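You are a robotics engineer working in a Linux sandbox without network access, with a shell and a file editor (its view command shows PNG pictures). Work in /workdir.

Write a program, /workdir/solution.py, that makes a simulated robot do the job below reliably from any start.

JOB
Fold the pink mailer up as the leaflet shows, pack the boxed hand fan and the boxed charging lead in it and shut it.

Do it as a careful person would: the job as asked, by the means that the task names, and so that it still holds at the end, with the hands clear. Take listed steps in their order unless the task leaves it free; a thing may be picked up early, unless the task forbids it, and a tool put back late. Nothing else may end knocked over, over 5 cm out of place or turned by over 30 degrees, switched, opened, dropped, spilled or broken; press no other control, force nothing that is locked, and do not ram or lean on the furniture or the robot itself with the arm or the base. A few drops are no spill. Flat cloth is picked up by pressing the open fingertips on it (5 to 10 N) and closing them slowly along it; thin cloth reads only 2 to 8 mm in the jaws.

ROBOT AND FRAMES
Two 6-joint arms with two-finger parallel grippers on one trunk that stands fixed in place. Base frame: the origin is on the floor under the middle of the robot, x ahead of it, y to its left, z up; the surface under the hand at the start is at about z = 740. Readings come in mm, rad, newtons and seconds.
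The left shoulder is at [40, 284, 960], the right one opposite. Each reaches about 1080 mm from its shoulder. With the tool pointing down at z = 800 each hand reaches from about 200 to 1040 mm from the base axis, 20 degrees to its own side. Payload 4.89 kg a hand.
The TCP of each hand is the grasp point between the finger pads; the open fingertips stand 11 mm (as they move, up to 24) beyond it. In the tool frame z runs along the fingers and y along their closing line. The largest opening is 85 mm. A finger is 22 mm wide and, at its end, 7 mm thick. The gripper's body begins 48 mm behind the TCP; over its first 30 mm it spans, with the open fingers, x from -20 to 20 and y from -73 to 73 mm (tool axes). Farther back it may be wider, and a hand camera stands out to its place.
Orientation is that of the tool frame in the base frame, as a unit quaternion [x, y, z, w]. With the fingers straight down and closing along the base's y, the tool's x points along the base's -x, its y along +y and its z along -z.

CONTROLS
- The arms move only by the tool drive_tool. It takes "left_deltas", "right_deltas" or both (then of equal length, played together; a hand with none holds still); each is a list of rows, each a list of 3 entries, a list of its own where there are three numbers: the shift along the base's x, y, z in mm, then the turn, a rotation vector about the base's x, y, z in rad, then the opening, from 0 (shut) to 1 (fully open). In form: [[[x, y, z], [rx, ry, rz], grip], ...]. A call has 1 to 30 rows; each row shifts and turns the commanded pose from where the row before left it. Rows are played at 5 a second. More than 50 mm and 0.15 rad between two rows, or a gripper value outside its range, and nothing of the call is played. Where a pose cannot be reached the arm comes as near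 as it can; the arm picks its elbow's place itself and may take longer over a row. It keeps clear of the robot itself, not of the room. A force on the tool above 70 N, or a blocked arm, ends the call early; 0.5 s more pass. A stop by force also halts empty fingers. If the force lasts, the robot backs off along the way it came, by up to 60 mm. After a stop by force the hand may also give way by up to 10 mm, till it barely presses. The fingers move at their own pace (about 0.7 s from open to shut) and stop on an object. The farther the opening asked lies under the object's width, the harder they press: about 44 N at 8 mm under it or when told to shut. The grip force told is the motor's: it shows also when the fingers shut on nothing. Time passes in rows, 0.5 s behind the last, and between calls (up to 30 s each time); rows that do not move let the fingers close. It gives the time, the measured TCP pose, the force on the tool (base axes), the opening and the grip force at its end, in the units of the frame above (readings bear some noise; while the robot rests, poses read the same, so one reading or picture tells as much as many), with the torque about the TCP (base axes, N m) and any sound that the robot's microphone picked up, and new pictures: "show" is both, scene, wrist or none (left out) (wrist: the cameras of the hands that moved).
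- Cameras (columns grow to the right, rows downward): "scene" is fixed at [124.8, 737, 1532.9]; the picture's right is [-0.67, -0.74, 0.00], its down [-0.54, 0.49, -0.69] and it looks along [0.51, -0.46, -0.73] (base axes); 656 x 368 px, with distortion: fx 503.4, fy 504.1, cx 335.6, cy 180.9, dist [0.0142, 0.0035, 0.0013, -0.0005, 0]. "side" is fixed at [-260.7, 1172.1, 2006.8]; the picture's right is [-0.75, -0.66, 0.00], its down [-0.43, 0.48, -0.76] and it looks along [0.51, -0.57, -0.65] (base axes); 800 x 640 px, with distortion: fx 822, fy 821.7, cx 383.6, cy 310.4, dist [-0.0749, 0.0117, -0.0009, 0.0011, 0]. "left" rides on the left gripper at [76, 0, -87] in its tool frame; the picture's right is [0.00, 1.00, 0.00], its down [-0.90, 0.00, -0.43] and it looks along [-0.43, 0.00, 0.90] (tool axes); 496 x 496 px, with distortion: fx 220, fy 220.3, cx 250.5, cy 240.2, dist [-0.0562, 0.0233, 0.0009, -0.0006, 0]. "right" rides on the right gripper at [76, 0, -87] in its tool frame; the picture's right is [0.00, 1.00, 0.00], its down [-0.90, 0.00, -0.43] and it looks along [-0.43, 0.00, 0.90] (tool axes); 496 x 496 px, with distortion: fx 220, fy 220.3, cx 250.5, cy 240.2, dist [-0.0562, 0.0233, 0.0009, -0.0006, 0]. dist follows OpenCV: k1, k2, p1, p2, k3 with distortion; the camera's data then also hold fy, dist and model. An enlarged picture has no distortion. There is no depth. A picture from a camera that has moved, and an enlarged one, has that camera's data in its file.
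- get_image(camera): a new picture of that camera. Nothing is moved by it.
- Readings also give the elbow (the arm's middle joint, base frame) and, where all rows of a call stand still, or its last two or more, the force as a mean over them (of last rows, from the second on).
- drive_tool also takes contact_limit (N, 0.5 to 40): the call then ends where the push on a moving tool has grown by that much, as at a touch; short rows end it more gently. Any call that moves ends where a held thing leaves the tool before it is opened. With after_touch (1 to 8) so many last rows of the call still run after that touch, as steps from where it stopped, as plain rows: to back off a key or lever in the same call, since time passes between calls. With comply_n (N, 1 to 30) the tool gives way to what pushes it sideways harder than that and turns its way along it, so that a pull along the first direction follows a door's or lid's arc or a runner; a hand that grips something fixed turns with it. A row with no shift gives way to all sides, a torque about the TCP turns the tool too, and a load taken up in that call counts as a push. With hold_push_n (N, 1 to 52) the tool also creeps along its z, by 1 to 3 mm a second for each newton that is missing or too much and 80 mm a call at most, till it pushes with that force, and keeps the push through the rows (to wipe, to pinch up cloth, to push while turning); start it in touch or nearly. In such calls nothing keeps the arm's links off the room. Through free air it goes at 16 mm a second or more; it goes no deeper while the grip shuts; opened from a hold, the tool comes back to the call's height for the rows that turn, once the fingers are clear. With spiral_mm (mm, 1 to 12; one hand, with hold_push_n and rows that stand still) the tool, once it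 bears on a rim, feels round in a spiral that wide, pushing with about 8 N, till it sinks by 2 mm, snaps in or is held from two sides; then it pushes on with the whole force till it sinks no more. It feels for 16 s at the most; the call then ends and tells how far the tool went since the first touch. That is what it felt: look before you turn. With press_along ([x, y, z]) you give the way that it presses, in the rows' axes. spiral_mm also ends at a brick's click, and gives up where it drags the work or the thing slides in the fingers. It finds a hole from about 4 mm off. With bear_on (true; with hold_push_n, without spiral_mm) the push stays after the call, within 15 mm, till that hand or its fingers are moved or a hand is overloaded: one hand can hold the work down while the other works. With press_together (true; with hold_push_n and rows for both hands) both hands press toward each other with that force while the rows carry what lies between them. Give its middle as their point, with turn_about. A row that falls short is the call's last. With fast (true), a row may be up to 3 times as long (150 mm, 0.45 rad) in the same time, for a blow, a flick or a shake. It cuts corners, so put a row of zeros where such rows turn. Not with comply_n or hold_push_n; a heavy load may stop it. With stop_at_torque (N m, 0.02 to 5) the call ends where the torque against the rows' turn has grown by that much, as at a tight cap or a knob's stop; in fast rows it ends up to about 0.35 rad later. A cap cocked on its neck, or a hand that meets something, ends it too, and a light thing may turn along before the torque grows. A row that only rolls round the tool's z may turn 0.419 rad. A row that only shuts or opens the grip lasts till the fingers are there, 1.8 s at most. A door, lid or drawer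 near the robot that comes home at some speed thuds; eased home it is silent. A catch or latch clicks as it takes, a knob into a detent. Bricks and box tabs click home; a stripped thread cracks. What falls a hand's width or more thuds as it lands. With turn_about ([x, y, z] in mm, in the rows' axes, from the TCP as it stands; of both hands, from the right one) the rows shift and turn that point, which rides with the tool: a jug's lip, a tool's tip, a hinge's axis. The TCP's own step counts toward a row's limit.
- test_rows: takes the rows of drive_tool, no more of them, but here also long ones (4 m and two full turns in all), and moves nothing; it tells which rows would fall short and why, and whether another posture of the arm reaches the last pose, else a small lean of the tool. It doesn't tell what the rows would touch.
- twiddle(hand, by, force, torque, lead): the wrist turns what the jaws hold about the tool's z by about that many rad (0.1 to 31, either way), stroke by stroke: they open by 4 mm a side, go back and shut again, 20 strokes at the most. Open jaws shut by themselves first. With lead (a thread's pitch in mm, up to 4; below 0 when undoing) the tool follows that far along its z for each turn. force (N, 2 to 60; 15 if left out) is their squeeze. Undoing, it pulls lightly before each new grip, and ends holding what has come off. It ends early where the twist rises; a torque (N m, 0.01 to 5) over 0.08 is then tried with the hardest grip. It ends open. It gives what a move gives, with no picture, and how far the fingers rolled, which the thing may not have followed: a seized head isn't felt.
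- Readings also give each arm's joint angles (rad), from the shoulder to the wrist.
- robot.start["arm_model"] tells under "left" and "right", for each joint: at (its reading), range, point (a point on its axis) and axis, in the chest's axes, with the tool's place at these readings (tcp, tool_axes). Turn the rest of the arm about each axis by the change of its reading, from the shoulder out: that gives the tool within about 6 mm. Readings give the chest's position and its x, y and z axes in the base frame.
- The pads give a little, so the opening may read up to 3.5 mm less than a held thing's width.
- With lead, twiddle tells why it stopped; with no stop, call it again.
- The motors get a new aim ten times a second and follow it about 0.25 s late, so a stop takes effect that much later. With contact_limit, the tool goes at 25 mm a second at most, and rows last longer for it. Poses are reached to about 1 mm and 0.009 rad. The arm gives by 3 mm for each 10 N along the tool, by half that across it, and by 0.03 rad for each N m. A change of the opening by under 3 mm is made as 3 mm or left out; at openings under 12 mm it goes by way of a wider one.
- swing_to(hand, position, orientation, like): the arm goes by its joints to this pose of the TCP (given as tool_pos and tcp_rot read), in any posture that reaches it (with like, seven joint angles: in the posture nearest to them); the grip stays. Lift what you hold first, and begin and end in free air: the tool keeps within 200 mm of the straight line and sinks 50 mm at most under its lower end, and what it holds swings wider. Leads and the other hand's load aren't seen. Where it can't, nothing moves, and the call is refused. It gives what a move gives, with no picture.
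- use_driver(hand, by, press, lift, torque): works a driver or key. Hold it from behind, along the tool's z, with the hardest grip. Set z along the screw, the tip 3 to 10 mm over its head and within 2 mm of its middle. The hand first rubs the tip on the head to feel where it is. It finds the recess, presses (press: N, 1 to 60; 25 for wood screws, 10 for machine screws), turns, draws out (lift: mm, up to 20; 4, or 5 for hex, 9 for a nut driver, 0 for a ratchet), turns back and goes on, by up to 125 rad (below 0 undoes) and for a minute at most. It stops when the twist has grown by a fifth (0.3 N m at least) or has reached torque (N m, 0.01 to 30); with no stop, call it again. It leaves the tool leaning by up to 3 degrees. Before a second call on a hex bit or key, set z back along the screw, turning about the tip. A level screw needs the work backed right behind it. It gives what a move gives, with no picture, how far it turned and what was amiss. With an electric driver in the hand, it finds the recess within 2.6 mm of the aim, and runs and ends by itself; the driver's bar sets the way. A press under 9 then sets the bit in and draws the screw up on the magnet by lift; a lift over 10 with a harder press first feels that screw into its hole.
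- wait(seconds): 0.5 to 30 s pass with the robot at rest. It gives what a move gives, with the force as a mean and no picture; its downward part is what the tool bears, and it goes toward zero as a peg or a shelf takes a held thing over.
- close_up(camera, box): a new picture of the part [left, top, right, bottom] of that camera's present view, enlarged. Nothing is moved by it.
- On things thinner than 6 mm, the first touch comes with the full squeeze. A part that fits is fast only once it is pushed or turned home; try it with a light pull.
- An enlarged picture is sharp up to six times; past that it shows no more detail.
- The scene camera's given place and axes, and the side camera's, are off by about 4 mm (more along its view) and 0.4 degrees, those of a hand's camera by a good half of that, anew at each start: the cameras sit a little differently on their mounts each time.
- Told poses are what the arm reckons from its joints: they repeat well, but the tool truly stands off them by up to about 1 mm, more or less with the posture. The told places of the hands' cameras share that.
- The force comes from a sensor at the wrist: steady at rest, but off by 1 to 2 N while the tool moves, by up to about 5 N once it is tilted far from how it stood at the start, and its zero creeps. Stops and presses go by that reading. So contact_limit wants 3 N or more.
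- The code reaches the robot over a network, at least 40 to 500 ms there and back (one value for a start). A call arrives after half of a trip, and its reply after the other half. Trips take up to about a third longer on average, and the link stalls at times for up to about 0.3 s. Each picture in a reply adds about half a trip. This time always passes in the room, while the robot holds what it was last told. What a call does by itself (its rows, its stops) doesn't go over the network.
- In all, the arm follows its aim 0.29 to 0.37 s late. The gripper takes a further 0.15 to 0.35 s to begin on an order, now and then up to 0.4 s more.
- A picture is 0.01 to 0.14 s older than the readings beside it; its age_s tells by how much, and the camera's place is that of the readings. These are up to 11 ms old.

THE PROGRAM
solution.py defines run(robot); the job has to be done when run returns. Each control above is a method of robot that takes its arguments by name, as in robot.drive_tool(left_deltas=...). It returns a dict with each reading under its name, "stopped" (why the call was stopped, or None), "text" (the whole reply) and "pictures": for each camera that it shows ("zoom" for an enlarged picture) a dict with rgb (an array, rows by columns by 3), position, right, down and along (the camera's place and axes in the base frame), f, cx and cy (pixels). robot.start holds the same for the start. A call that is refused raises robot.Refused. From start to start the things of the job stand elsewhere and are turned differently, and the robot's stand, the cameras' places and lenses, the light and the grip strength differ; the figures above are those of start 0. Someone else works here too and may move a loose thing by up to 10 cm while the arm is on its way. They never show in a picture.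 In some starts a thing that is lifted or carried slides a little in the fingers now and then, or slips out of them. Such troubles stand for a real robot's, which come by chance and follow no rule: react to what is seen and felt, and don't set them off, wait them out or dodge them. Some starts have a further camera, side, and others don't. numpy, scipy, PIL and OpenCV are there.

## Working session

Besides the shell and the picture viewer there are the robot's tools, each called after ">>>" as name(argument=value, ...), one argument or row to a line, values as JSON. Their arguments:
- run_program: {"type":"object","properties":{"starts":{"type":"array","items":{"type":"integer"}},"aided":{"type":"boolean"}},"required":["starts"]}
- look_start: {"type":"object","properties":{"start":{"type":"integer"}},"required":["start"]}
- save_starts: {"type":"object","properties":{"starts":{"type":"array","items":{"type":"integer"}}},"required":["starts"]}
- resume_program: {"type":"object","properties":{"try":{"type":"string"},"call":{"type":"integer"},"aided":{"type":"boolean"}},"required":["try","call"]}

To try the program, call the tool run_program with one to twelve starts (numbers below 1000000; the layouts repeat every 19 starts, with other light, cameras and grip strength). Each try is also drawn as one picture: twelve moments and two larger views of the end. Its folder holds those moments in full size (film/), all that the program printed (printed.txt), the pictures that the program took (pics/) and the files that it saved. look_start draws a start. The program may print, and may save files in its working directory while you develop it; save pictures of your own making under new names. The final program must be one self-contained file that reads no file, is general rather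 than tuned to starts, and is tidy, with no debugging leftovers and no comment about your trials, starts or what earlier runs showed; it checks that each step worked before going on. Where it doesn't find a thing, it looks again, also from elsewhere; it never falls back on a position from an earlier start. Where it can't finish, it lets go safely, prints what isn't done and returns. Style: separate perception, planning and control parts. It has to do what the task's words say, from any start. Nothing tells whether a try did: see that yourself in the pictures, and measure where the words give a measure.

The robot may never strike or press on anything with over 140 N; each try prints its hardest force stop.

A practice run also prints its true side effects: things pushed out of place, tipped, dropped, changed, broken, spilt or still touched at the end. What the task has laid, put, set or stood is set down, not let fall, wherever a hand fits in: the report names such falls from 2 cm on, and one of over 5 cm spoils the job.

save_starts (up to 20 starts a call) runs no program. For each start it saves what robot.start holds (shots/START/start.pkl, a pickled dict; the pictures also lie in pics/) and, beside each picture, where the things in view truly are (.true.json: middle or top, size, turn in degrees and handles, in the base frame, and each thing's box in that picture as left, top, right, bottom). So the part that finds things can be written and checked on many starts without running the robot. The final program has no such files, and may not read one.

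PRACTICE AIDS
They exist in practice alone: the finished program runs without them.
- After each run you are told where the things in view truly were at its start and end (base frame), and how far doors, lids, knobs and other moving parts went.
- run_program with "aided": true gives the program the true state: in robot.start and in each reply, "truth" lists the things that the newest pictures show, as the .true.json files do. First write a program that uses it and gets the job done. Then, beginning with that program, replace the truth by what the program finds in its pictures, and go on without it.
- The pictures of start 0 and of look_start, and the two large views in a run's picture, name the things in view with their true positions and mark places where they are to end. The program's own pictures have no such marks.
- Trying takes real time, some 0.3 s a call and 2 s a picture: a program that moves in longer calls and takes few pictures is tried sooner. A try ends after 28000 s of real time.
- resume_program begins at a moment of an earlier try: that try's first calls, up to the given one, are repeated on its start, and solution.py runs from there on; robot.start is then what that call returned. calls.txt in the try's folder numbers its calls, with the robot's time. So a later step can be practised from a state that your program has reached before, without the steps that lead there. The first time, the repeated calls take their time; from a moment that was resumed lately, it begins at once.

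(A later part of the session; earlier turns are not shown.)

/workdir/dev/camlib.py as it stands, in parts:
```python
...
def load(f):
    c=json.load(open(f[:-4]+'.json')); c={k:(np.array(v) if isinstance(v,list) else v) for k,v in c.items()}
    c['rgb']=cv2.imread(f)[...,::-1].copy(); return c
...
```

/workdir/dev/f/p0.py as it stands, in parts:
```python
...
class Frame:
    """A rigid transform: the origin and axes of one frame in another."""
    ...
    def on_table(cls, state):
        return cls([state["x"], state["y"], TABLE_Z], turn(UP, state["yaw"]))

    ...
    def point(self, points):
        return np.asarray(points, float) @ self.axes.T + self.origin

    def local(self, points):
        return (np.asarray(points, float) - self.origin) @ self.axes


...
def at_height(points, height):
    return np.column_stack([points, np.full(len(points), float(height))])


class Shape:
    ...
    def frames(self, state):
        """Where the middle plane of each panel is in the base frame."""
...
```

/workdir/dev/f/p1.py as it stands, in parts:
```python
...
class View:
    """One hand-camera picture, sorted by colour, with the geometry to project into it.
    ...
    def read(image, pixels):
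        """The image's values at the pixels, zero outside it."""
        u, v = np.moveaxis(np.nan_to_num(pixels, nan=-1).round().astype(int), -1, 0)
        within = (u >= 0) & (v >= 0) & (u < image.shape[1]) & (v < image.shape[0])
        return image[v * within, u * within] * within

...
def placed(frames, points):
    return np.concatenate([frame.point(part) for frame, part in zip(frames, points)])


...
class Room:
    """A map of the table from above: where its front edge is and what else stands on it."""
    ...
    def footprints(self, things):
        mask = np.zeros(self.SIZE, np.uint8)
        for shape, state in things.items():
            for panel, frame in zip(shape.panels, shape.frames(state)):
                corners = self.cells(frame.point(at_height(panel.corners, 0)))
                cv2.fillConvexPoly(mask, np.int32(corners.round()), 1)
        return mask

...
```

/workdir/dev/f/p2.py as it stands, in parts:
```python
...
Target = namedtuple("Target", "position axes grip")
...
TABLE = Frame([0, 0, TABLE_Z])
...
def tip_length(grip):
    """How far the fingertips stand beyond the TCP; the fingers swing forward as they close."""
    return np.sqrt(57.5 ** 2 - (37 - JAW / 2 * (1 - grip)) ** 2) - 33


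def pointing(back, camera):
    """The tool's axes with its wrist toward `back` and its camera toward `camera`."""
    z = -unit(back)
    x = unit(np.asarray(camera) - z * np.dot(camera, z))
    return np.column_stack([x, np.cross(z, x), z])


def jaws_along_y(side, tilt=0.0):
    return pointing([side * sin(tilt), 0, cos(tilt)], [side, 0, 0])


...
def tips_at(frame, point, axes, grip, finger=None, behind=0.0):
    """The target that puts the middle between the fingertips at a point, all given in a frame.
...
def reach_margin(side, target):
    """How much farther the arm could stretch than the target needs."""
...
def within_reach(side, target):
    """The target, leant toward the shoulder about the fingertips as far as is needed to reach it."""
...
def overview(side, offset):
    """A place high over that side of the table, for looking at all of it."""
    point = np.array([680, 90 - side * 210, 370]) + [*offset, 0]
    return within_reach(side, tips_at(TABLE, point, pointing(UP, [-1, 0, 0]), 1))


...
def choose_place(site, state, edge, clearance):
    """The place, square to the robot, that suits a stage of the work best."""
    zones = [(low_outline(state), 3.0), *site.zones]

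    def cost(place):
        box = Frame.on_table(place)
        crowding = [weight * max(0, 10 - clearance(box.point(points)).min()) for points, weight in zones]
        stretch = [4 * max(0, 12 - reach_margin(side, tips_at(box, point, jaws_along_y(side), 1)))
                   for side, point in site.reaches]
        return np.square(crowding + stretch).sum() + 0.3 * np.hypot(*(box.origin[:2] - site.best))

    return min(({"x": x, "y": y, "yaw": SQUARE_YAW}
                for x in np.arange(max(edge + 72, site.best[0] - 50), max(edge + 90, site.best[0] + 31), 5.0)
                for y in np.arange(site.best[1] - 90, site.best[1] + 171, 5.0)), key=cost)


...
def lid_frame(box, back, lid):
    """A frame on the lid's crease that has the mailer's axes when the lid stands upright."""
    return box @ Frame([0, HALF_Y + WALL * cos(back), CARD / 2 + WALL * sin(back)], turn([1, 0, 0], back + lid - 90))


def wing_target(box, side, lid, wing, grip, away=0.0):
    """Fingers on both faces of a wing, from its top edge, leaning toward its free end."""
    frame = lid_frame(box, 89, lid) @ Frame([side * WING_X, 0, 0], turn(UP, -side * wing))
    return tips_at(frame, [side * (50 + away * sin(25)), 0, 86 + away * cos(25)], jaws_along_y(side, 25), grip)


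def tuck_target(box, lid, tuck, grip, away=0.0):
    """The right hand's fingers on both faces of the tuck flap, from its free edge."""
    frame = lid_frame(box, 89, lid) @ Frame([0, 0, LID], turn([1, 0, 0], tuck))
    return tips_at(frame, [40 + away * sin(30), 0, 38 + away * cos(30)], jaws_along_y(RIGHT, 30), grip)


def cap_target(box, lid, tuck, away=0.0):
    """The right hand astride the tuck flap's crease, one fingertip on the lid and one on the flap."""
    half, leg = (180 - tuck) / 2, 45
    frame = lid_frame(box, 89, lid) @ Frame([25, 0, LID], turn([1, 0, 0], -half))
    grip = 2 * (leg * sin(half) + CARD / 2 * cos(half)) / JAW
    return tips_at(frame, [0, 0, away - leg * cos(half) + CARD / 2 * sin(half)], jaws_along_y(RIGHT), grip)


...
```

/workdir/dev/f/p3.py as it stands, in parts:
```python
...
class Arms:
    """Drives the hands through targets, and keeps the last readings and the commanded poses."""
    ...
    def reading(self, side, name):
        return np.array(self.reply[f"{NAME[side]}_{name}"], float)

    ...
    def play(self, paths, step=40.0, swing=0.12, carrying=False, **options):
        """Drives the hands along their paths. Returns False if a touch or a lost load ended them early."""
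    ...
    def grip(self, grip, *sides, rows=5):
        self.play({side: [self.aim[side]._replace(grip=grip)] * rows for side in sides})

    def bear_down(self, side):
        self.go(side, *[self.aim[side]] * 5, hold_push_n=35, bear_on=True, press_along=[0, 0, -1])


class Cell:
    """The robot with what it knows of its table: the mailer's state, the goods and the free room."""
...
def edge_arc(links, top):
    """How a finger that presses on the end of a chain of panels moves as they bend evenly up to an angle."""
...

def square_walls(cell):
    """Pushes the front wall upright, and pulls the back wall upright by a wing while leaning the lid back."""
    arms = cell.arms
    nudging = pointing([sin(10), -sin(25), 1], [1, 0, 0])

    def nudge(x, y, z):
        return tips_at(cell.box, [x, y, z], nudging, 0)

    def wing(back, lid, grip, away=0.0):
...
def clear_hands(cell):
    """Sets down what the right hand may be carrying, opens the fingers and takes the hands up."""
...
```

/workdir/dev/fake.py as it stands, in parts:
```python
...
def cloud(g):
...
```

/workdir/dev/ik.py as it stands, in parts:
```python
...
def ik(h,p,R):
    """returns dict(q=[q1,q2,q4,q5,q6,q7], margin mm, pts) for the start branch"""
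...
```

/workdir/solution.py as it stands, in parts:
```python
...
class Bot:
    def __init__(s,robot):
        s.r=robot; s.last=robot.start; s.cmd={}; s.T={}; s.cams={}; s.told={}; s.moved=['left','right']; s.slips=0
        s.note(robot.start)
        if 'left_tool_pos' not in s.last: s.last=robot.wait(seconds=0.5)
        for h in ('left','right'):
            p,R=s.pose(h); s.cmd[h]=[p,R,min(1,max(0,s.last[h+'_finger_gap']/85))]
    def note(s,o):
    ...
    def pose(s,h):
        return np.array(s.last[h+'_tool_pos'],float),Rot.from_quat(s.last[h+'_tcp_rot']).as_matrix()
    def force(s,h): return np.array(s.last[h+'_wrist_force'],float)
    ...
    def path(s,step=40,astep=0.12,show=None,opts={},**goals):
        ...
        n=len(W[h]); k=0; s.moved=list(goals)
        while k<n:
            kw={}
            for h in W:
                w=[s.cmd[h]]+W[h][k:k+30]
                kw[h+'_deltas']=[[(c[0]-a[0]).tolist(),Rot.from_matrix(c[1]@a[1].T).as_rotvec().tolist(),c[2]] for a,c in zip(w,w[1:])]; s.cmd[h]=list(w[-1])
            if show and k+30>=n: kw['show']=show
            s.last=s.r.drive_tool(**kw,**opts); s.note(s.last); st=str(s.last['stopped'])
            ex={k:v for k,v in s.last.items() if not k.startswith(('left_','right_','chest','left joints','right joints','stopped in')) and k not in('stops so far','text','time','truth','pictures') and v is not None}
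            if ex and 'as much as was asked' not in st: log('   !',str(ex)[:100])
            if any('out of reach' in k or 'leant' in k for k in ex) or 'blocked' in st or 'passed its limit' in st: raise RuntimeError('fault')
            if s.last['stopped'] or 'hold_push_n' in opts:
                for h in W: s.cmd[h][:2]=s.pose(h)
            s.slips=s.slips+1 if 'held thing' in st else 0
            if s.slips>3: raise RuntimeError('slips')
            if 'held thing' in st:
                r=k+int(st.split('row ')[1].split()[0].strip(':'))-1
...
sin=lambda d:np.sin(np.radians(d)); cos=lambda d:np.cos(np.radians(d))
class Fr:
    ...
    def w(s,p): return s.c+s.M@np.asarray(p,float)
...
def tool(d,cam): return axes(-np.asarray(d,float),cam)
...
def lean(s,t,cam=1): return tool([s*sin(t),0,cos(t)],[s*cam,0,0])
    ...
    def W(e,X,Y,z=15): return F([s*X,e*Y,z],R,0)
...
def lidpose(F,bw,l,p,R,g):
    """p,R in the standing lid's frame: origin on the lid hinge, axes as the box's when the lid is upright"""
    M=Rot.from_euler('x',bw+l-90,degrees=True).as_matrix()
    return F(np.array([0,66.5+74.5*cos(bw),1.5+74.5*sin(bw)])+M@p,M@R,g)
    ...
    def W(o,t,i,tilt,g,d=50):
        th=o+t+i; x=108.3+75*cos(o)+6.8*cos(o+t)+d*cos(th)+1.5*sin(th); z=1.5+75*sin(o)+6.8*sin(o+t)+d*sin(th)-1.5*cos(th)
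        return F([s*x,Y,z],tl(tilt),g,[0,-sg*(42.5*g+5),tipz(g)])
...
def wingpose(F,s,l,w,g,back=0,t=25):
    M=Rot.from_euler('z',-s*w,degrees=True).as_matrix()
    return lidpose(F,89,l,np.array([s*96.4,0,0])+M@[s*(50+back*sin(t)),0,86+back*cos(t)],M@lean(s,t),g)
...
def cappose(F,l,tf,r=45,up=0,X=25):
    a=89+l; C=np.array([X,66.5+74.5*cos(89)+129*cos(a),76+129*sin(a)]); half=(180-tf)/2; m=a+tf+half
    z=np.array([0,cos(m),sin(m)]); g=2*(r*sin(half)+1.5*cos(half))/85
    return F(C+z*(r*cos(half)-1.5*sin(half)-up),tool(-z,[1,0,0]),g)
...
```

```bash
cd /workdir/dev; cat > dry.py <<'E'
"""kinematic dry run of the final-style program"""
import sys, os, inspect, pickle, numpy as np
sys.path.insert(0,'/workdir/dev')
from fake import *
src=''.join(open(f'/workdir/dev/f/p{i}.py').read() for i in range(4)); open('/tmp/solution.py','w').write(src)
sys.path.insert(0,'/tmp'); import solution as S
np.set_printoptions(precision=1,suppress=True,linewidth=200)
def callers():
    f=sys._getframe(1); out=[]
    while f:
        if 'solution' in f.f_code.co_filename: out.append((f.f_code.co_name,f.f_lineno))
        f=f.f_back
    return out
def inside(*names): return any(n in names for n,_ in callers())
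class Dry(Fake):
    cell=None
    def warn(s,kind,msg):
        st=[f'{n}:{l}' for n,l in callers() if n not in('go','play','send','rise','grip','approach','run','<lambda>')][:2]
        s.W.setdefault((kind,*st),[]).append(msg)
    def check(s):
        super().check(); c=s.cell
        if c is None or c.mailer is None: return
        P=S.placed(S.MAILER.frames(c.mailer),[S.at_height(np.vstack([p.edge[::2],p.area]),0) for p in S.MAILER.panels])
        for h,(p,R,g) in s.H.items():
            pts=ik(h,p,R)['pts']; pts=pts[1:]+[p-140*R[:,2]]; t=np.linspace(0,1,14)[:,None]
            A=np.vstack([a+t*(b-a) for a,b in zip(pts,pts[1:])]); d=cKDTree(P).query(A)[0].min()
            if d<52: s.warn(h+' arm-box',round(d))
            B=cloud(g); B=B[B[:,2]<-45]@R.T+p; d=cKDTree(P).query(B)[0].min()
            if d<6: s.warn(h+' body-box',round(d))
            if s.leaf is not None:
                d=s.leaf.query(cloud(g)@R.T+p)[0].min(); d2=s.leaf.query(A)[0].min()
                if d<8 or d2<52: s.warn(h+' leaflet',(round(d),round(d2)))
            q=cloud(g)@R.T+p; q=np.vstack([q,A-[0,45,0]])
            if ((q[:,1]<-440)&(q[:,2]<975)).any(): s.warn(h+' next table',q[q[:,2]<975][:,1].min().round())
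    def drive_tool(s,left_deltas=None,right_deltas=None,**k):
        if inside('feel_height'):
            for r in (left_deltas,right_deltas):
                if r: del r[8:]
            k={}; o=super().drive_tool(left_deltas,right_deltas); o['stopped']="stopped in row 8: touch's line"; return o
        return super().drive_tool(left_deltas,right_deltas)
def rooms():
    R={}
    for d in glob.glob('/workdir/runs/041_*'): R[int(d.split('start')[-1])%19]=[r['pic'] for r in pickle.load(open(d+'/rec.pkl','rb'))[:2]]
    for f in glob.glob('/workdir/runs/*/high.pkl'): R[int(f.split('start')[-1].split('/')[0])%19]=pickle.load(open(f,'rb'))
    return R
ROOMS=rooms()
def dry(n):
    r=Dry(n); r.W={}; r.leaf=None; T=r.T
    def st(name,shape): t=T[name]; return {**shape.folds,'x':t['centre'][0],'y':t['centre'][1],'yaw':t['yaw']}
    def survey(cell):
        r.cell=cell
        for offset in S.LOOKOUTS: cell.arms.play({side:[S.overview(side,offset)] for side in S.SIDES})
        cell.mailer=st('pink mailer',S.MAILER); cell.goods={s:st(s.name,s) for s in (S.FAN,S.LEAD)}
        square=S.Frame.on_table({**cell.mailer,'yaw':-90})
        cell.arms.play({side:[S.within_reach(side,S.tips_at(square,[side*140,40,170],S.jaws_along_y(side),1))] for side in S.SIDES})
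        pics=ROOMS.get(n) or [r.start['pictures'][c] for c in ('left','right')]
        cell.room=room=S.Room([S.View(p,np.zeros(6)) for p in pics],{S.MAILER:cell.mailer,**cell.goods})
        r.maps=[room.footprints({S.MAILER:cell.mailer,**cell.goods})]
    S.Cell.look=lambda s,*a,**k:0
    S.pinch=lambda cell,t,*sides:(cell.arms.grip(0,*sides,rows=6),True)[1]
    S.Arms.gap=lambda s,side:max(s.reading(side,'finger_gap'),45 if inside('pack') else 3)
    S.Arms.force=lambda s,side:np.array([0,0,30.*inside('hold_down')])
    def note(s,reply): s.reply=reply; s.clicks+=1
    S.Arms.note=note
    def sight(cell,shape):
        c=[n for n,_ in callers()]
        if c[0] in('pack','pack_lead'):
            p=cell.box.point([0,(31 if c[0]=='pack_lead' else 0) if shape is S.LEAD else -22,0]); cell.goods[shape]={**shape.folds,'x':p[0],'y':p[1],'yaw':cell.mailer['yaw']}
        return cell.goods[shape]
    S.sight_carton=sight
    cell=S.Cell(r); out=[]
    for name,step in S.STEPS:
        (survey if step is S.survey else step)(cell)
        if 'room' in name or step is S.survey:
            out.append([round(cell.mailer[k]) for k in S.PLACE]); r.maps.append(cell.room.footprints({S.MAILER:cell.mailer}))
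    S.clear_hands(cell)
    print('layout',n,'edge',cell.room.edge,out,'t',round(r.t),'calls',r.n,'' if n in ROOMS else '(start pics)')
    for k,v in r.W.items(): print('   ',*k,len(v),min(v,key=lambda x:np.min(x)))
    im=np.dstack([cell.room.blocked*255,r.maps[0]*120+r.maps[3]*135,r.maps[2]*255])[::-1,::-1]
    return im
if __name__=='__main__':
    ims=[dry(int(a)) for a in sys.argv[1:]]
    while len(ims)%4: ims.append(0*ims[0])
    S.cv2.imwrite('/workdir/pics/a.png',np.vstack([np.hstack(ims[i:i+4]) for i in range(0,len(ims),4)]))
E
time python3 dry.py 5
```

```text
Traceback (most recent call last):
  File "/workdir/dev/dry.py", line 82, in <module>
    ims=[dry(int(a)) for a in sys.argv[1:]]
         ~~~^^^^^^^^
  File "/workdir/dev/dry.py", line 73, in dry
    (survey if step is S.survey else step)(cell)
    ~~~~~~~~~~~~~~~~~~~~~~~~~~~~~~~~~~~~~~^^^^^^
  File "/tmp/solution.py", line 927, in fold_front_wall
    pry(cell, LEFT, [-40, -140.5, 0], FRONTWARD, [-1, 0, 0], edge_arc([74], 45), by_card=attempt % 2)
    ~~~^^^^^^^^^^^^^^^^^^^^^^^^^^^^^^^^^^^^^^^^^^^^^^^^^^^^^^^^^^^^^^^^^^^^^^^^^^^^^^^^^^^^^^^^^^^^^^
  File "/tmp/solution.py", line 879, in pry
    touch = None if by_card else feel_height(cell, side, lambda height: finger(7, height), 4)
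                                 ~~~~~~~~~~~^^^^^^^^^^^^^^^^^^^^^^^^^^^^^^^^^^^^^^^^^^^^^^^^^
  File "/tmp/solution.py", line 860, in feel_height
    cell.arms.go(side, target_at(top + 6), target_at(top))
    ~~~~~~~~~~~~^^^^^^^^^^^^^^^^^^^^^^^^^^^^^^^^^^^^^^^^^^
  File "/tmp/solution.py", line 723, in go
    return self.play({side: targets}, **options)
           ~~~~~~~~~^^^^^^^^^^^^^^^^^^^^^^^^^^^^
  File "/tmp/solution.py", line 719, in play
    raise Failure(stop)
solution.Failure: stopped in row 8: touch's line

real	0m0.877s
user	0m0.879s
sys	0m0.131s
```

```bash
cd /workdir/dev; sed -i "s/if inside('feel_height'):/if inside('feel_height') and k:/" dry.py; time python3 dry.py 5
```

```text
layout 5 edge 510.0 [[672, 166, -92], [602, 200, -90], [660, 120, -90]] t 469 calls 214 (start pics)
    left body-box fold_ears:1004 fold_all_ears:1053 4 3
    left arm-box fold_ears:1004 fold_all_ears:1053 1 49
    left body-box fold_ears:1008 fold_all_ears:1053 12 1
    left arm-box fold_ears:1008 fold_all_ears:1053 4 39
    left arm-box fold_ears:1010 fold_all_ears:1053 5 39
    left body-box fold_ears:1010 fold_all_ears:1053 5 4
    left arm-box fold_ears:1011 fold_all_ears:1053 2 43
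    left body-box fold_ears:1011 fold_all_ears:1053 3 2
    right body-box fold_ears:1004 fold_all_ears:1056 4 3
    right arm-box fold_ears:1004 fold_all_ears:1056 1 49
    right body-box fold_ears:1008 fold_all_ears:1056 12 1
    right arm-box fold_ears:1008 fold_all_ears:1056 4 39
    right arm-box fold_ears:1010 fold_all_ears:1056 5 39
    right body-box fold_ears:1010 fold_all_ears:1056 5 2
    right arm-box fold_ears:1011 fold_all_ears:1056 2 42
    right body-box fold_ears:1011 fold_all_ears:1056 3 2
    right body-box lock_side_wall:1106 fold_side_wall:1135 6 2
    right body-box lock_side_wall:1109 fold_side_wall:1135 4 2
    right body-box lock_side_wall:1110 fold_side_wall:1135 4 2
    left body-box lock_side_wall:1106 fold_side_wall:1135 6 1
    left body-box lock_side_wall:1109 fold_side_wall:1135 4 1
    left body-box lock_side_wall:1110 fold_side_wall:1135 4 1
    left body-box slide:848 make_room_to_pack:1396 5 3
    left arm-box slide:848 make_room_to_pack:1396 3 41
    right arm-box carry_in:1227 pack:1245 8 46
    right arm-box pack:1247 pack_fan:1278 6 46
    right body-box pack:1247 pack_fan:1278 6 5
    right arm-box pack:1249 pack_fan:1278 1 46
    right body-box pack:1249 pack_fan:1278 1 3
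    left body-box both:1320 fold_wings:1329 2 1
    right body-box both:1320 fold_wings:1329 2 2
    left body-box both:1320 fold_wings:1330 1 1
    right body-box both:1320 fold_wings:1330 1 2
    right body-box shut_lid:1357 3 2
    right body-box leave_wing:1340 shut_lid:1359 5 2
    right body-box leave_wing:1341 shut_lid:1359 19 2
    right body-box shut_lid:1364 2 4
real	0m13.284s
user	0m13.370s
sys	0m0.112s
```

```bash
cd /tmp; cat > cmp.py <<'E'
import sys; sys.path[:0]=['/tmp','/workdir/dev']
import solution as S, chain_ok as C, numpy as np
from ik import ik
class B: T={'m':dict(yaw=-92,centre=[640,80,741])}
F=C.Fr(B); box=S.Frame.on_table(dict(x=640,y=80,yaw=-92))
def d(n,a,b): print(n,np.round(a[0]-b[0],1),np.abs(a[1]-b[1]).max().round(3),round(a[2]-b[2],3))
for s in (1,-1): d('wing',S.wing_target(box,s,47,96,.2,70),C.wingpose(F,s,47,96,.2,70))
for l,t,u in((47,60,50),(66,108,0)): d('cap',S.cap_target(box,l,t,u),C.cappose(F,l,t,up=u))
M=C.Rot.from_euler('x',105,degrees=True).as_matrix()
d('tuck',S.tuck_target(box,-20,105,0,10),C.lidpose(F,89,-20,np.array([40,0,129])+M@[10*S.sin(30),0,38+10*S.cos(30)],M@C.lean(1,30),0))
for l,t in((66,20),(93,5)):
    a=89+l; R=C.tool([0,-S.sin(t),S.cos(t)],[1,0,0]); q=F([25,67.8+86*S.cos(a)+1.5*S.sin(a),76+86*S.sin(a)-1.5*S.cos(a)],R,1,[0,42.5*np.sign(R[1,1]),11])
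    axes=S.pointing([0,-S.sin(t),S.cos(t)],[1,0,0]); point=box.local(S.lid_frame(box,89,l).point([25,1.5,86]))
    d('press',S.tips_at(box,point,axes,1,-S.FRONTWARD),q)
for links,top in (((74,),45),((6.8,72),54)):
    L=np.array(links)
    print(np.round(S.edge_arc(links,top),1).tolist())
    print(np.round([(3+L@S.cos(t/len(links)*np.arange(1,len(links)+1))-L.sum()+1.5*S.sin(t)-3*S.cos(t),1.5+L@S.sin(t/len(links)*np.arange(1,len(links)+1))-1.5*S.cos(t)-3*S.sin(t)) for t in np.linspace(0,top,7)[1:]],1).tolist())
for s in (1,-1):
  for p in ([850,100*s,900],[700,-300*s,800],[909,-132,760]):
    t=S.Target(np.array(p,float),S.pointing([.2,.1,1],[0,-1,0]),1); w=S.within_reach(s,t)
    print(s,round(S.reach_margin(s,t)),round(ik(S.NAME[s],t[0],t[1])['margin']),round(ik(S.NAME[s],w[0],w[1])['margin']),w[1][:,2].round(2))
E
python3 cmp.py; cd /workdir/dev; python3 dry.py 0 1 2 3 4 6 7 8 9 10 11 12 13 14 15 16 17 18 | grep -v -e '-box'
```

```text
wing [ 0. -0. -0.] 0.0 0.0
wing [ 0. -0. -0.] 0.0 0.0
cap [ 0. -0. -0.] 0.0 0.0
cap [ 0. -0. -0.] 0.0 0.0
tuck [ 0. -0.  0.] 0.0 0
press [-0.  0.  0.] 0.0 0
press [-0.  0.  0.] 0.0 0
[[-0.4, 9.3], [-2.0, 18.4], [-4.8, 27.3], [-8.8, 35.7], [-13.8, 43.5], [-19.7, 50.6]]
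[[-0.4, 9.3], [-2.0, 18.4], [-4.8, 27.3], [-8.8, 35.7], [-13.8, 43.5], [-19.7, 50.6]]
[[-0.6, 11.3], [-3.0, 22.5], [-7.0, 33.1], [-12.6, 42.9], [-19.7, 51.8], [-28.0, 59.5]]
[[-0.6, 11.3], [-3.0, 22.5], [-7.0, 33.1], [-12.6, 42.9], [-19.7, 51.8], [-28.0, 59.5]]
1 -97 -97 15 [ 0.1  0.1 -1. ]
1 217 217 217 [-0.2 -0.1 -1. ]
1 -28 -28 10 [-0.1 -0.1 -1. ]
-1 -70 -70 14 [ 0.1 -0.3 -1. ]
-1 225 225 225 [-0.2 -0.1 -1. ]
-1 -118 -118 12 [ 0.2 -0.4 -0.9]
layout 0 edge 415.0 [[576, 111, -114], [555, 160, -90], [645, 100, -90]] t 466 calls 214 
    right next table roll_side_flap:1085 fold_side_wall:1132 1 -444.0
layout 1 edge 510.0 [[645, 202, -60], [607, 195, -90], [645, 120, -90]] t 472 calls 214 
layout 2 edge 455.0 [[579, 151, -102], [585, 155, -90], [645, 90, -90]] t 468 calls 214 (start pics)
    right next table roll_side_flap:1085 fold_side_wall:1132 1 -448.0
layout 3 edge 455.0 [[589, 142, -85], [605, 190, -90], [645, 90, -90]] t 471 calls 214 
layout 4 edge 560.0 [[674, 67, -86], [632, 215, -90], [647, 90, -90]] t 471 calls 214 
    left reach feel_height:860 pry:879 3 4
    left reach feel_height:861 pry:879 8 4
    left reach pry:890 fold_back_wall:964 2 6
    left reach pry:895 fold_back_wall:964 4 -4
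    left reach fold_back_wall:965 1 5
    left reach fold_back_wall:966 1 8
layout 6 edge 460.0 [[668, 113, -103], [605, 185, -90], [645, 95, -90]] t 472 calls 214 (start pics)
layout 7 edge 460.0 [[697, 121, -81], [565, 160, -90], [645, 90, -90]] t 470 calls 214 (start pics)
    right next table roll_side_flap:1085 fold_side_wall:1132 1 -444.0
layout 8 edge 505.0 [[661, 166, -92], [577, 210, -90], [675, 105, -90]] t 469 calls 214 (start pics)
layout 9 edge 505.0 [[631, 104, -91], [602, 175, -90], [645, 95, -90]] t 467 calls 214 
layout 10 edge 555.0 [[670, 133, -98], [627, 195, -90], [647, 100, -90]] t 468 calls 214 (start pics)
    left reach feel_height:860 pry:879 3 3
    left reach feel_height:861 pry:879 8 4
    left reach pry:890 fold_back_wall:964 2 6
    left reach pry:895 fold_back_wall:964 4 -5
    left reach fold_back_wall:965 1 4
    left reach fold_back_wall:966 1 7
layout 11 edge 505.0 [[691, 200, -64], [577, 330, -90], [675, 190, -90]] t 472 calls 214 
    right reach shut_lid:1357 1 6
layout 12 edge 405.0 [[603, 268, -104], [560, 290, -90], [660, 190, -90]] t 470 calls 214 (start pics)
layout 13 edge 415.0 [[641, 87, -121], [555, 170, -90], [645, 90, -90]] t 470 calls 214 
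layout 14 edge 400.0 [[570, 144, -73], [555, 230, -90], [645, 100, -90]] t 468 calls 214 (start pics)
layout 15 edge 455.0 [[622, 173, -105], [605, 225, -90], [675, 115, -90]] t 467 calls 214 (start pics)
layout 16 edge 505.0 [[636, 176, -86], [577, 190, -90], [645, 90, -90]] t 470 calls 214 (start pics)
layout 17 edge 510.0 [[629, 231, -106], [587, 275, -90], [645, 125, -90]] t 468 calls 214 (start pics)
layout 18 edge 460.0 [[630, 38, -103], [555, 130, -90], [645, 90, -90]] t 472 calls 214 
```

View /workdir/pics/a.png

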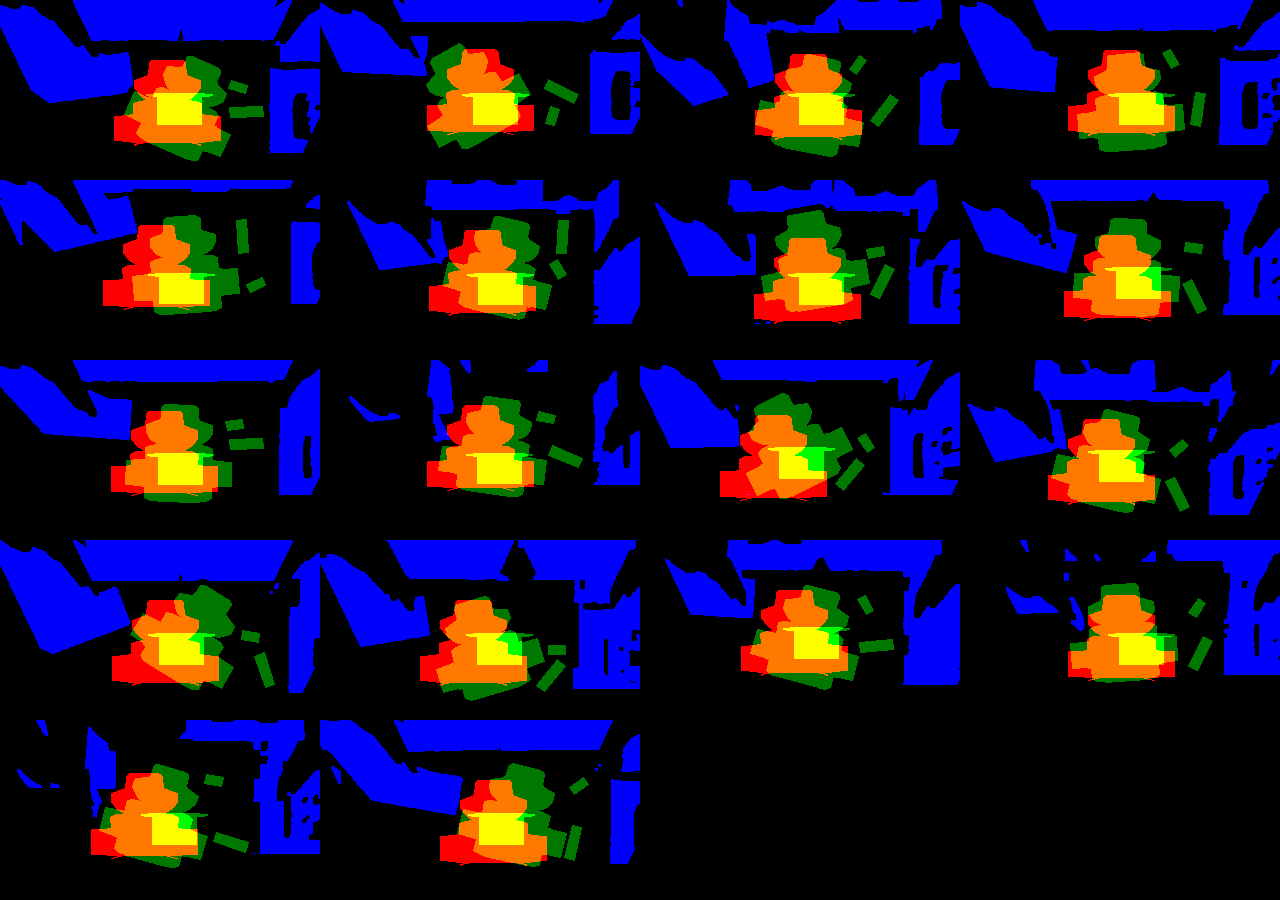

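```bash
cd /workdir; ls runs/041_start19/pics; cat runs/041_start19/calls.txt | head -20; python3 -c "
import pickle,numpy as np
from PIL import Image
import glob
R=pickle.load(open('runs/041_start19/rec.pkl','rb'))
for f in sorted(glob.glob('runs/041_start19/pics/*left.png')): print(f,np.abs(np.array(Image.open(f).convert('RGB')).astype(int)-R[0]['pic']['rgb']).max())
print({k:v for k,v in R[0]['pic'].items() if k!='rgb'}); print(sorted(R[0]['truth']))
"; cat runs/041_start19/pics/$(ls runs/041_start19/pics | grep json | tail -1)
```

```text
000_left.json
000_left.png
000_right.json
000_right.png
000_scene.json
000_scene.png
000_side.json
000_side.png
002_left.json
002_left.png
003_right.json
003_right.png
006_left.json
006_left.png
007_right.json
007_right.png
012_right.json
012_right.png
1 2.6 s drive_tool
2 2.7 s get_image
3 2.9 s get_image
4 7.9 s drive_tool
5 8.0 s get_image
6 8.2 s get_image
7 9.9 s drive_tool
8 11.5 s drive_tool
9 13.2 s drive_tool
10 13.3 s get_image
11 16.3 s drive_tool
runs/041_start19/pics/000_left.png 220
runs/041_start19/pics/002_left.png 0
runs/041_start19/pics/006_left.png 219
{'position': array([ 604. ,  300.1, 1208. ]), 'right': array([5.0e-04, 1.0e+00, 3.4e-03]), 'down': array([ 0.903 , -0.0019,  0.4298]), 'along': array([ 0.4298,  0.0028, -0.903 ]), 'f': 220.0, 'cx': 250.5, 'cy': 240.2, 'fy': 220.3, 'dist': array([-0.0562,  0.0233,  0.0009, -0.0006,  0.    ]), 'model': 'radial', 'age_s': 0.106}
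['boxed charging lead', 'boxed hand fan', 'cross screwdriver', 'electric cross screwdriver', 'electric cross screwdriver shaft', 'm', 'm back wall', 'm front wall', 'm inside', 'm left back ear', 'm left front ear', 'm left inner wall', 'm left outer wall', 'm left wall top', 'm lid', 'm right back ear', 'm right inner wall', 'm right lid wing', 'm right outer wall', 'm right wall top', 'mailer leaflet', 'way bar (green end pushed in: it drives in; red: o']
{"position": [580.1, -67.8, 803.5], "right": [-0.915, 0.4034, 0.001], "down": [0.2576, 0.5823, 0.7711], "along": [0.3105, 0.7058, -0.6367], "f": 220.0, "cx": 250.5, "cy": 240.2, "fy": 220.3, "dist": [-0.0562, 0.0233, 0.0009, -0.0006, 0], "model": "radial", "age_s": 0.101}
```

```bash
cd /workdir/dev; sed -i 's/np.arange(max(edge + 72, site.best\[0\] - 50), max(edge + 90, site.best\[0\] + 31), 5.0)/np.arange(max(edge + 52, site.best[0] - 40), max(edge + 70, site.best[0] + 31), 5.0)/' f/p2.py
cat > harness.py <<'E'


# ======== DEV HARNESS ========
import sys, pickle, base64, time as _time, traceback
np.set_printoptions(precision=1, suppress=True, linewidth=200)
_LOG=open('log.txt','w')
def log(*a): print(*a,file=_LOG); _LOG.flush()
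_N={'front wall':'front','back wall':'back','lid':'lid','tuck flap':'tuck'}
for _s in ('left','right'): _N.update({f'{_s} front ear':f'{_s} front ear',f'{_s} back ear':f'{_s} back ear',f'{_s} lid wing':f'{_s} wing',f'{_s} outer wall':f'{_s} wall',f'{_s} wall top':f'{_s} rim',f'{_s} inner wall':f'{_s} inner'})
def _ab(k): return {'front':'F','back':'B','lid':'L','tuck':'T'}.get(k) or k[0]+{'wing':'G'}.get(k.split()[1],k.split()[1][0].upper())
def _callers():
    f=sys._getframe(1); out=[]
    while f:
        if f.f_globals is globals() and f.f_lineno<_END and f.f_code.co_name not in ('go','play','send','rise','grip','wait','bear_down','<lambda>','<listcomp>','views','both'): out.append(f'{f.f_code.co_name}:{f.f_lineno}')
        f=f.f_back
    return out
class Spy:
    def __init__(s,robot,n):
        s.r=robot; s.start=robot.start; s.Refused=robot.Refused; s.n=n; s.m={}; s.items={}; s.told={}; s.cell=None; s.shots=[]; s.fresh=set()
        s.note(s.start)
    def note(s,o):
        for t in o.get('truth') or []:
            n=t['name']
            if n=='pink mailer': s.m.update(x=t['centre'][0],y=t['centre'][1],yaw=t['yaw'],z=t['centre'][2],tilt=t['tilt'])
            elif n[12:] in _N: s.m[_N[n[12:]]]=t['now']; s.fresh.add(_N[n[12:]])
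            elif n.startswith(('boxed','mailer leaf')): s.items[n]=t
    def changes(s):
        out=[]
        for k,v in s.m.items():
            if abs(v-s.told.get(k,0))>=1.5: s.told[k]=v; out.append(f'{_ab(k) if k in _N.values() else k}={v:.0f}')
        for k,t in s.items.items():
            v=np.array([*t['centre'],t['yaw'],t['tilt']])
            if np.abs(v-s.told.get(k,0)).max()>2: s.told[k]=v; out.append(f'{k.split()[-1]}{v.astype(int)}')
        return ' '.join(out)
    def __getattr__(s,name):
        def call(**k):
            o=getattr(s.r,name)(**k); s.n+=1; s.note(o)
            if name=='get_image': s.shots.append((s.n,k['camera'])); return o
            c=_callers(); ch=s.changes()
            ex={a:b for a,b in o.items() if not a.startswith(('left_','right_','chest','left joints','right joints','stopped in')) and a not in('stops so far','text','time','truth','pictures') and b is not None}
            if name=='wait' and k['seconds']<1 and not ch and not ex: return o
            st=s.m if 'x' in s.m else s.cell and s.cell.mailer
            box=Frame.on_table(st) if st else TABLE; H=[]
            for h in ('left','right'):
                if h+'_deltas' in k:
                    R=Rotation.from_quat(o[h+'_tcp_rot']).as_matrix(); g=o[h+'_finger_gap']
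                    H.append(f"{h[0].upper()}{box.local(o[h+'_tool_pos']+R[:,2]*tip_length(min(1,max(0,g/85)))).round().astype(int)}{(o[h+'_wrist_force']@box.axes).round().astype(int)}g{g:.0f}")
            log(f"#{s.n} {o['time']:.0f}",c[0] if c else '',*H,ch,*(['!!',str(ex)[:150]] if ex and not (c and 'feel_height' in c[0]) else []))
            return o
        return call
_REC=dict(looks=[],states=[],sights=[])
def _save(): pickle.dump(_REC,open('rec.pkl','wb'))
def _snapshot(cell,name):
    room=cell.room and (cell.room.edge,np.packbits(cell.room.blocked>0).tobytes())
    _REC['states'].append(dict(n=cell.robot.n,name=name,mailer=cell.mailer and {k:float(v) for k,v in cell.mailer.items()},goods={k.name:{a:float(b) for a,b in v.items()} for k,v in cell.goods.items()},room=room and (float(room[0]),room[1]),
        mounts={k:v.tolist() for k,v in cell.mounts.items()},busy=set(cell.busy),aim={k:(v[0].tolist(),v[1].tolist(),float(v[2])) for k,v in cell.arms.aim.items()},m=dict(cell.robot.m))); _save()
def _restore(cell,d):
    cell.mailer=d['mailer']; cell.goods={s:d['goods'][s.name] for s in (FAN,LEAD) if s.name in d['goods']}; cell.busy=d['busy']
    cell.room=Room.__new__(Room); cell.room.edge=d['room'][0]; cell.room.blocked=np.unpackbits(np.frombuffer(d['room'][1],np.uint8)).reshape(Room.SIZE)
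    cell.mounts={k:np.array(v) for k,v in d['mounts'].items()}; cell.arms.aim={k:Target(np.array(v[0]),np.array(v[1]),v[2]) for k,v in d['aim'].items()}
    cell.robot.m={**d['m'],**cell.robot.m}
def _traced(f,name):
    def g(cell,*a,**k):
        log(f'== {name}',*[x for x in a if isinstance(x,int)],f'after #{cell.robot.n}'); _snapshot(cell,name); return f(cell,*a,**k)
    return g
for _f in ('fold_ears','square_walls','fold_side_wall','roll_side_flap','fold_wings','pick_up','tuck_in'):
    if _f in globals(): globals()[_f]=_traced(globals()[_f],_f)
STEPS=tuple((n,_traced(f,n)) for n,f in STEPS)
_refine=refine; _fits=[]
def refine(*a,**k):
    f=_refine(*a,**k); _fits.append(f); return f
_look=Cell.look
def _look2(s,*checked,**k):
    spy=s.robot; spy.shots.clear(); _fits.clear(); spy.fresh.clear(); before=dict(s.mailer); t=_time.process_time()
    try: return _look(s,*checked,**k)
    finally:
        f=_fits[-1]; m=spy.m
        _REC['looks'].append(dict(shots=list(spy.shots),by=_callers()[:2],before=before,after=dict(f.state),checked=checked,truth=dict(m),fresh=set(spy.fresh),mounts={a:b.copy() for a,b in s.mounts.items()})); _save()
        log(f'  look#{spy.n}',_callers()[0],f'x{len(_fits)} n{f.matched} s{f.share:.2f}',np.array([f.state[a]-(m.get(a) or before[a]) for a in PLACE]),*[f"{_ab(a)}={f.state[a]:.0f}"+(f"/{m[a]:.0f}"+'?'*(a not in spy.fresh) if a in m else '') for a in checked],f'{_time.process_time()-t:.1f}s')
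Cell.look=_look2
_sight=sight_carton
def sight_carton(cell,shape,*a,**k):
    spy=cell.robot; spy.shots.clear(); st=None
    try: st=_sight(cell,shape,*a,**k); return st
    finally:
        t=spy.items.get(shape.name); _REC['sights'].append(dict(shots=list(spy.shots),shape=shape.name,after=st,truth=t,mailer=dict(cell.mailer),mounts={a:b.copy() for a,b in cell.mounts.items()})); _save()
        v=st and np.array([st[a] for a in PLACE]); e=st and t and v-[*t['centre'][:2],t['yaw']]
        if st and t: e[2]=(e[2]+90)%180-90
        log(f'  sight#{spy.n}',shape.name.split()[-1],len(spy.shots),v,e)
_run=run; _Cell=Cell
def run(robot):
    global Cell, STEPS
    state=_STATE and pickle.loads(base64.b64decode(_STATE)); spy=Spy(robot,state['n'] if state else 0)
    def make(r):
        spy.cell=_Cell(r)
        if state: _restore(spy.cell,state)
        return spy.cell
    Cell=make; STEPS=eval(_STEPS); _run(spy)
E
cat > build.py <<'E'
"""build.py [steps-expr [RUN CALL]] ; build.py final"""
import sys,glob,pickle,base64
src=''.join(open(f'/workdir/dev/f/p{i}.py').read() for i in range(4)); a=sys.argv[1:]
if a!=['final']:
    st=None
    if len(a)>1:
        S=pickle.load(open(glob.glob(f'/workdir/runs/{a[1]}*/rec.pkl')[0],'rb'))['states']; d=[s for s in S if s['n']==int(a[2])][0]; print('state',d['name'],d['n']); st=base64.b64encode(pickle.dumps(d,4)).decode()
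    src+=f'_END={src.count(chr(10))+1}; _STEPS={(a[0] if a else "STEPS")!r}; _STATE={st!r}\n'+open('/workdir/dev/harness.py').read()
compile(src,'s','exec'); open('/workdir/solution.py','w').write(src)
E
python3 build.py
```

```text
(no output)
```

>>> run_program(
  starts=[5],
  aided=true,
)

```text
start 5: the program ran to its end; ended at 200 s after 106 calls; force stops 1, the hardest at 70 N; side effects: none; picture: runs/042_start5/film.png
truly, at the start (base frame, mm): pink mailer middle [672.0, 166.0, 741.0], turned -92.0 degrees; boxed hand fan middle [630.0, -183.0, 758.0], turned 29.0 degrees; pink mailer inside top [676.0, 166.0, 743.0], turned -92.0 degrees; boxed charging lead middle [839.0, -143.0, 749.0], turned -35.0 degrees; pink mailer left front ear middle [574.0, 305.0, 741.0], turned to -0.0 degrees (shut 90.0, open 0.0); pink mailer left outer wall middle [677.0, 312.0, 741.0], turned to -0.0 degrees (shut 90.0, open 0.0); pink mailer left wall top middle [678.0, 353.0, 741.0], turned to 0.0 degrees (shut 90.0, open 0.0); pink mailer left inner wall middle [680.0, 393.0, 741.0], turned to 0.0 degrees (shut 90.0, open 0.0); electric cross screwdriver middle [663.0, -521.0, 899.0], turned 0.0 degrees; pink mailer right inner wall middle [664.0, -61.0, 741.0], turned to 0.0 degrees (shut 90.0, open 0.0); cross screwdriver middle [748.0, -521.0, 841.0], turned 0.0 degrees; pink mailer right wall top middle [665.0, -21.0, 741.0], turned to 0.0 degrees (shut 90.0, open 0.0); pink mailer front wall middle [568.0, 170.0, 741.0], turned to 0.0 degrees (shut 90.0, open 0.0); way bar (green end pushed in: it drives in; red: o middle [663.0, -526.0, 848.0], slid to 5.0 (shut -5.0, open 5.0); pink mailer left back ear middle [779.0, 298.0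, 741.0], turned to 0.0 degrees (shut 90.0, open 0.0); pink mailer right outer wall middle [667.0, 20.0, 741.0], turned to -0.0 degrees (shut 90.0, open 0.0)
truly, at the end (base frame, mm): pink mailer middle [574.0, 223.0, 741.0], turned -100.0 degrees; boxed hand fan middle [630.0, -183.0, 758.0], turned 29.0 degrees; pink mailer inside top [578.0, 223.0, 743.0], turned -100.0 degrees; boxed charging lead middle [839.0, -143.0, 749.0], turned -35.0 degrees; pink mailer right lid wing middle [661.0, 81.0, 875.0], turned to 0.0 degrees (shut 90.0, open 0.0); pink mailer right back ear middle [621.0, 79.0, 779.0], turned to 17.1 degrees (shut 90.0, open 0.0); pink mailer left inner wall middle [613.0, 447.0, 742.0], turned to 0.8 degrees (shut 90.0, open 0.0); pink mailer left wall top middle [607.0, 407.0, 742.0], turned to -0.8 degrees (shut 90.0, open 0.0); pink mailer left outer wall middle [600.0, 367.0, 742.0], turned to 0.1 degrees (shut 90.0, open 0.0); pink mailer left front ear middle [555.0, 332.0, 779.0], turned to 92.5 degrees (shut 90.0, open 0.0); pink mailer left back ear middle [642.0, 319.0, 786.0], turned to 88.3 degrees (shut 90.0, open 0.0); pink mailer right wall top middle [542.0, 39.0, 742.0], turned to -0.1 degrees (shut 90.0, open 0.0); pink mailer left lid wing middle [704.0, 328.0, 875.0], turned to 0.0 degrees (shut 90.0, open 0.0); pink mailer right inner wall middle [535.0, 0.0, 742.0], turned to 0.4 degrees (shut 90.0, open 0.0); pink mailer right outer wall middle [549.0, 80.0, 742.0], turned to 0.0 degrees (shut 90.0, open 0.0); pink mailer right front ear middle [476.0, 105.0, 777.0], turned to -16.8 degrees (shut 90.0, open 0.0)
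truly, parts that move: pink mailer left front ear turns from 90 (shut) to 0 (open) degrees: -0 at the start, -36.3 to 158.5 on the way, 92.5 at the end; pink mailer left outer wall turns from 90 (shut) to 0 (open) degrees: -0 at the start, -0 to 0.2 on the way, 0.1 at the end; pink mailer left wall top turns from 90 (shut) to 0 (open) degrees: 0 at the start, -0.9 to 0 on the way, -0.8 at the end; pink mailer left inner wall turns from 90 (shut) to 0 (open) degrees: 0 at the start, 0 to 0.8 on the way, 0.8 at the end; pink mailer right inner wall turns from 90 (shut) to 0 (open) degrees: 0 at the start, 0 to 0.9 on the way, 0.4 at the end; pink mailer right wall top turns from 90 (shut) to 0 (open) degrees: 0 at the start, -0.9 to 0 on the way, -0.1 at the end; pink mailer front wall turns from 90 (shut) to 0 (open) degrees: 0 at the start, 0 to 149.2 on the way, 88.5 at the end; way bar (green end pushed in: it drives in; red: o slides from -5 (shut) to 5 (open) mm: 5 at the start, 5 to 5 on the way, 5 at the end
Stopped: stopped in row 11 (left hand): the force on the tool passed its limit at 70 N (the readings are from after the stop); the commanded pose is now the measured one. Not done: fold the ears in; roll the side walls over; make room to pack; pack the boxed charging lead; pack the boxed hand fan; bend the tuck flap; shut the lid.
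```

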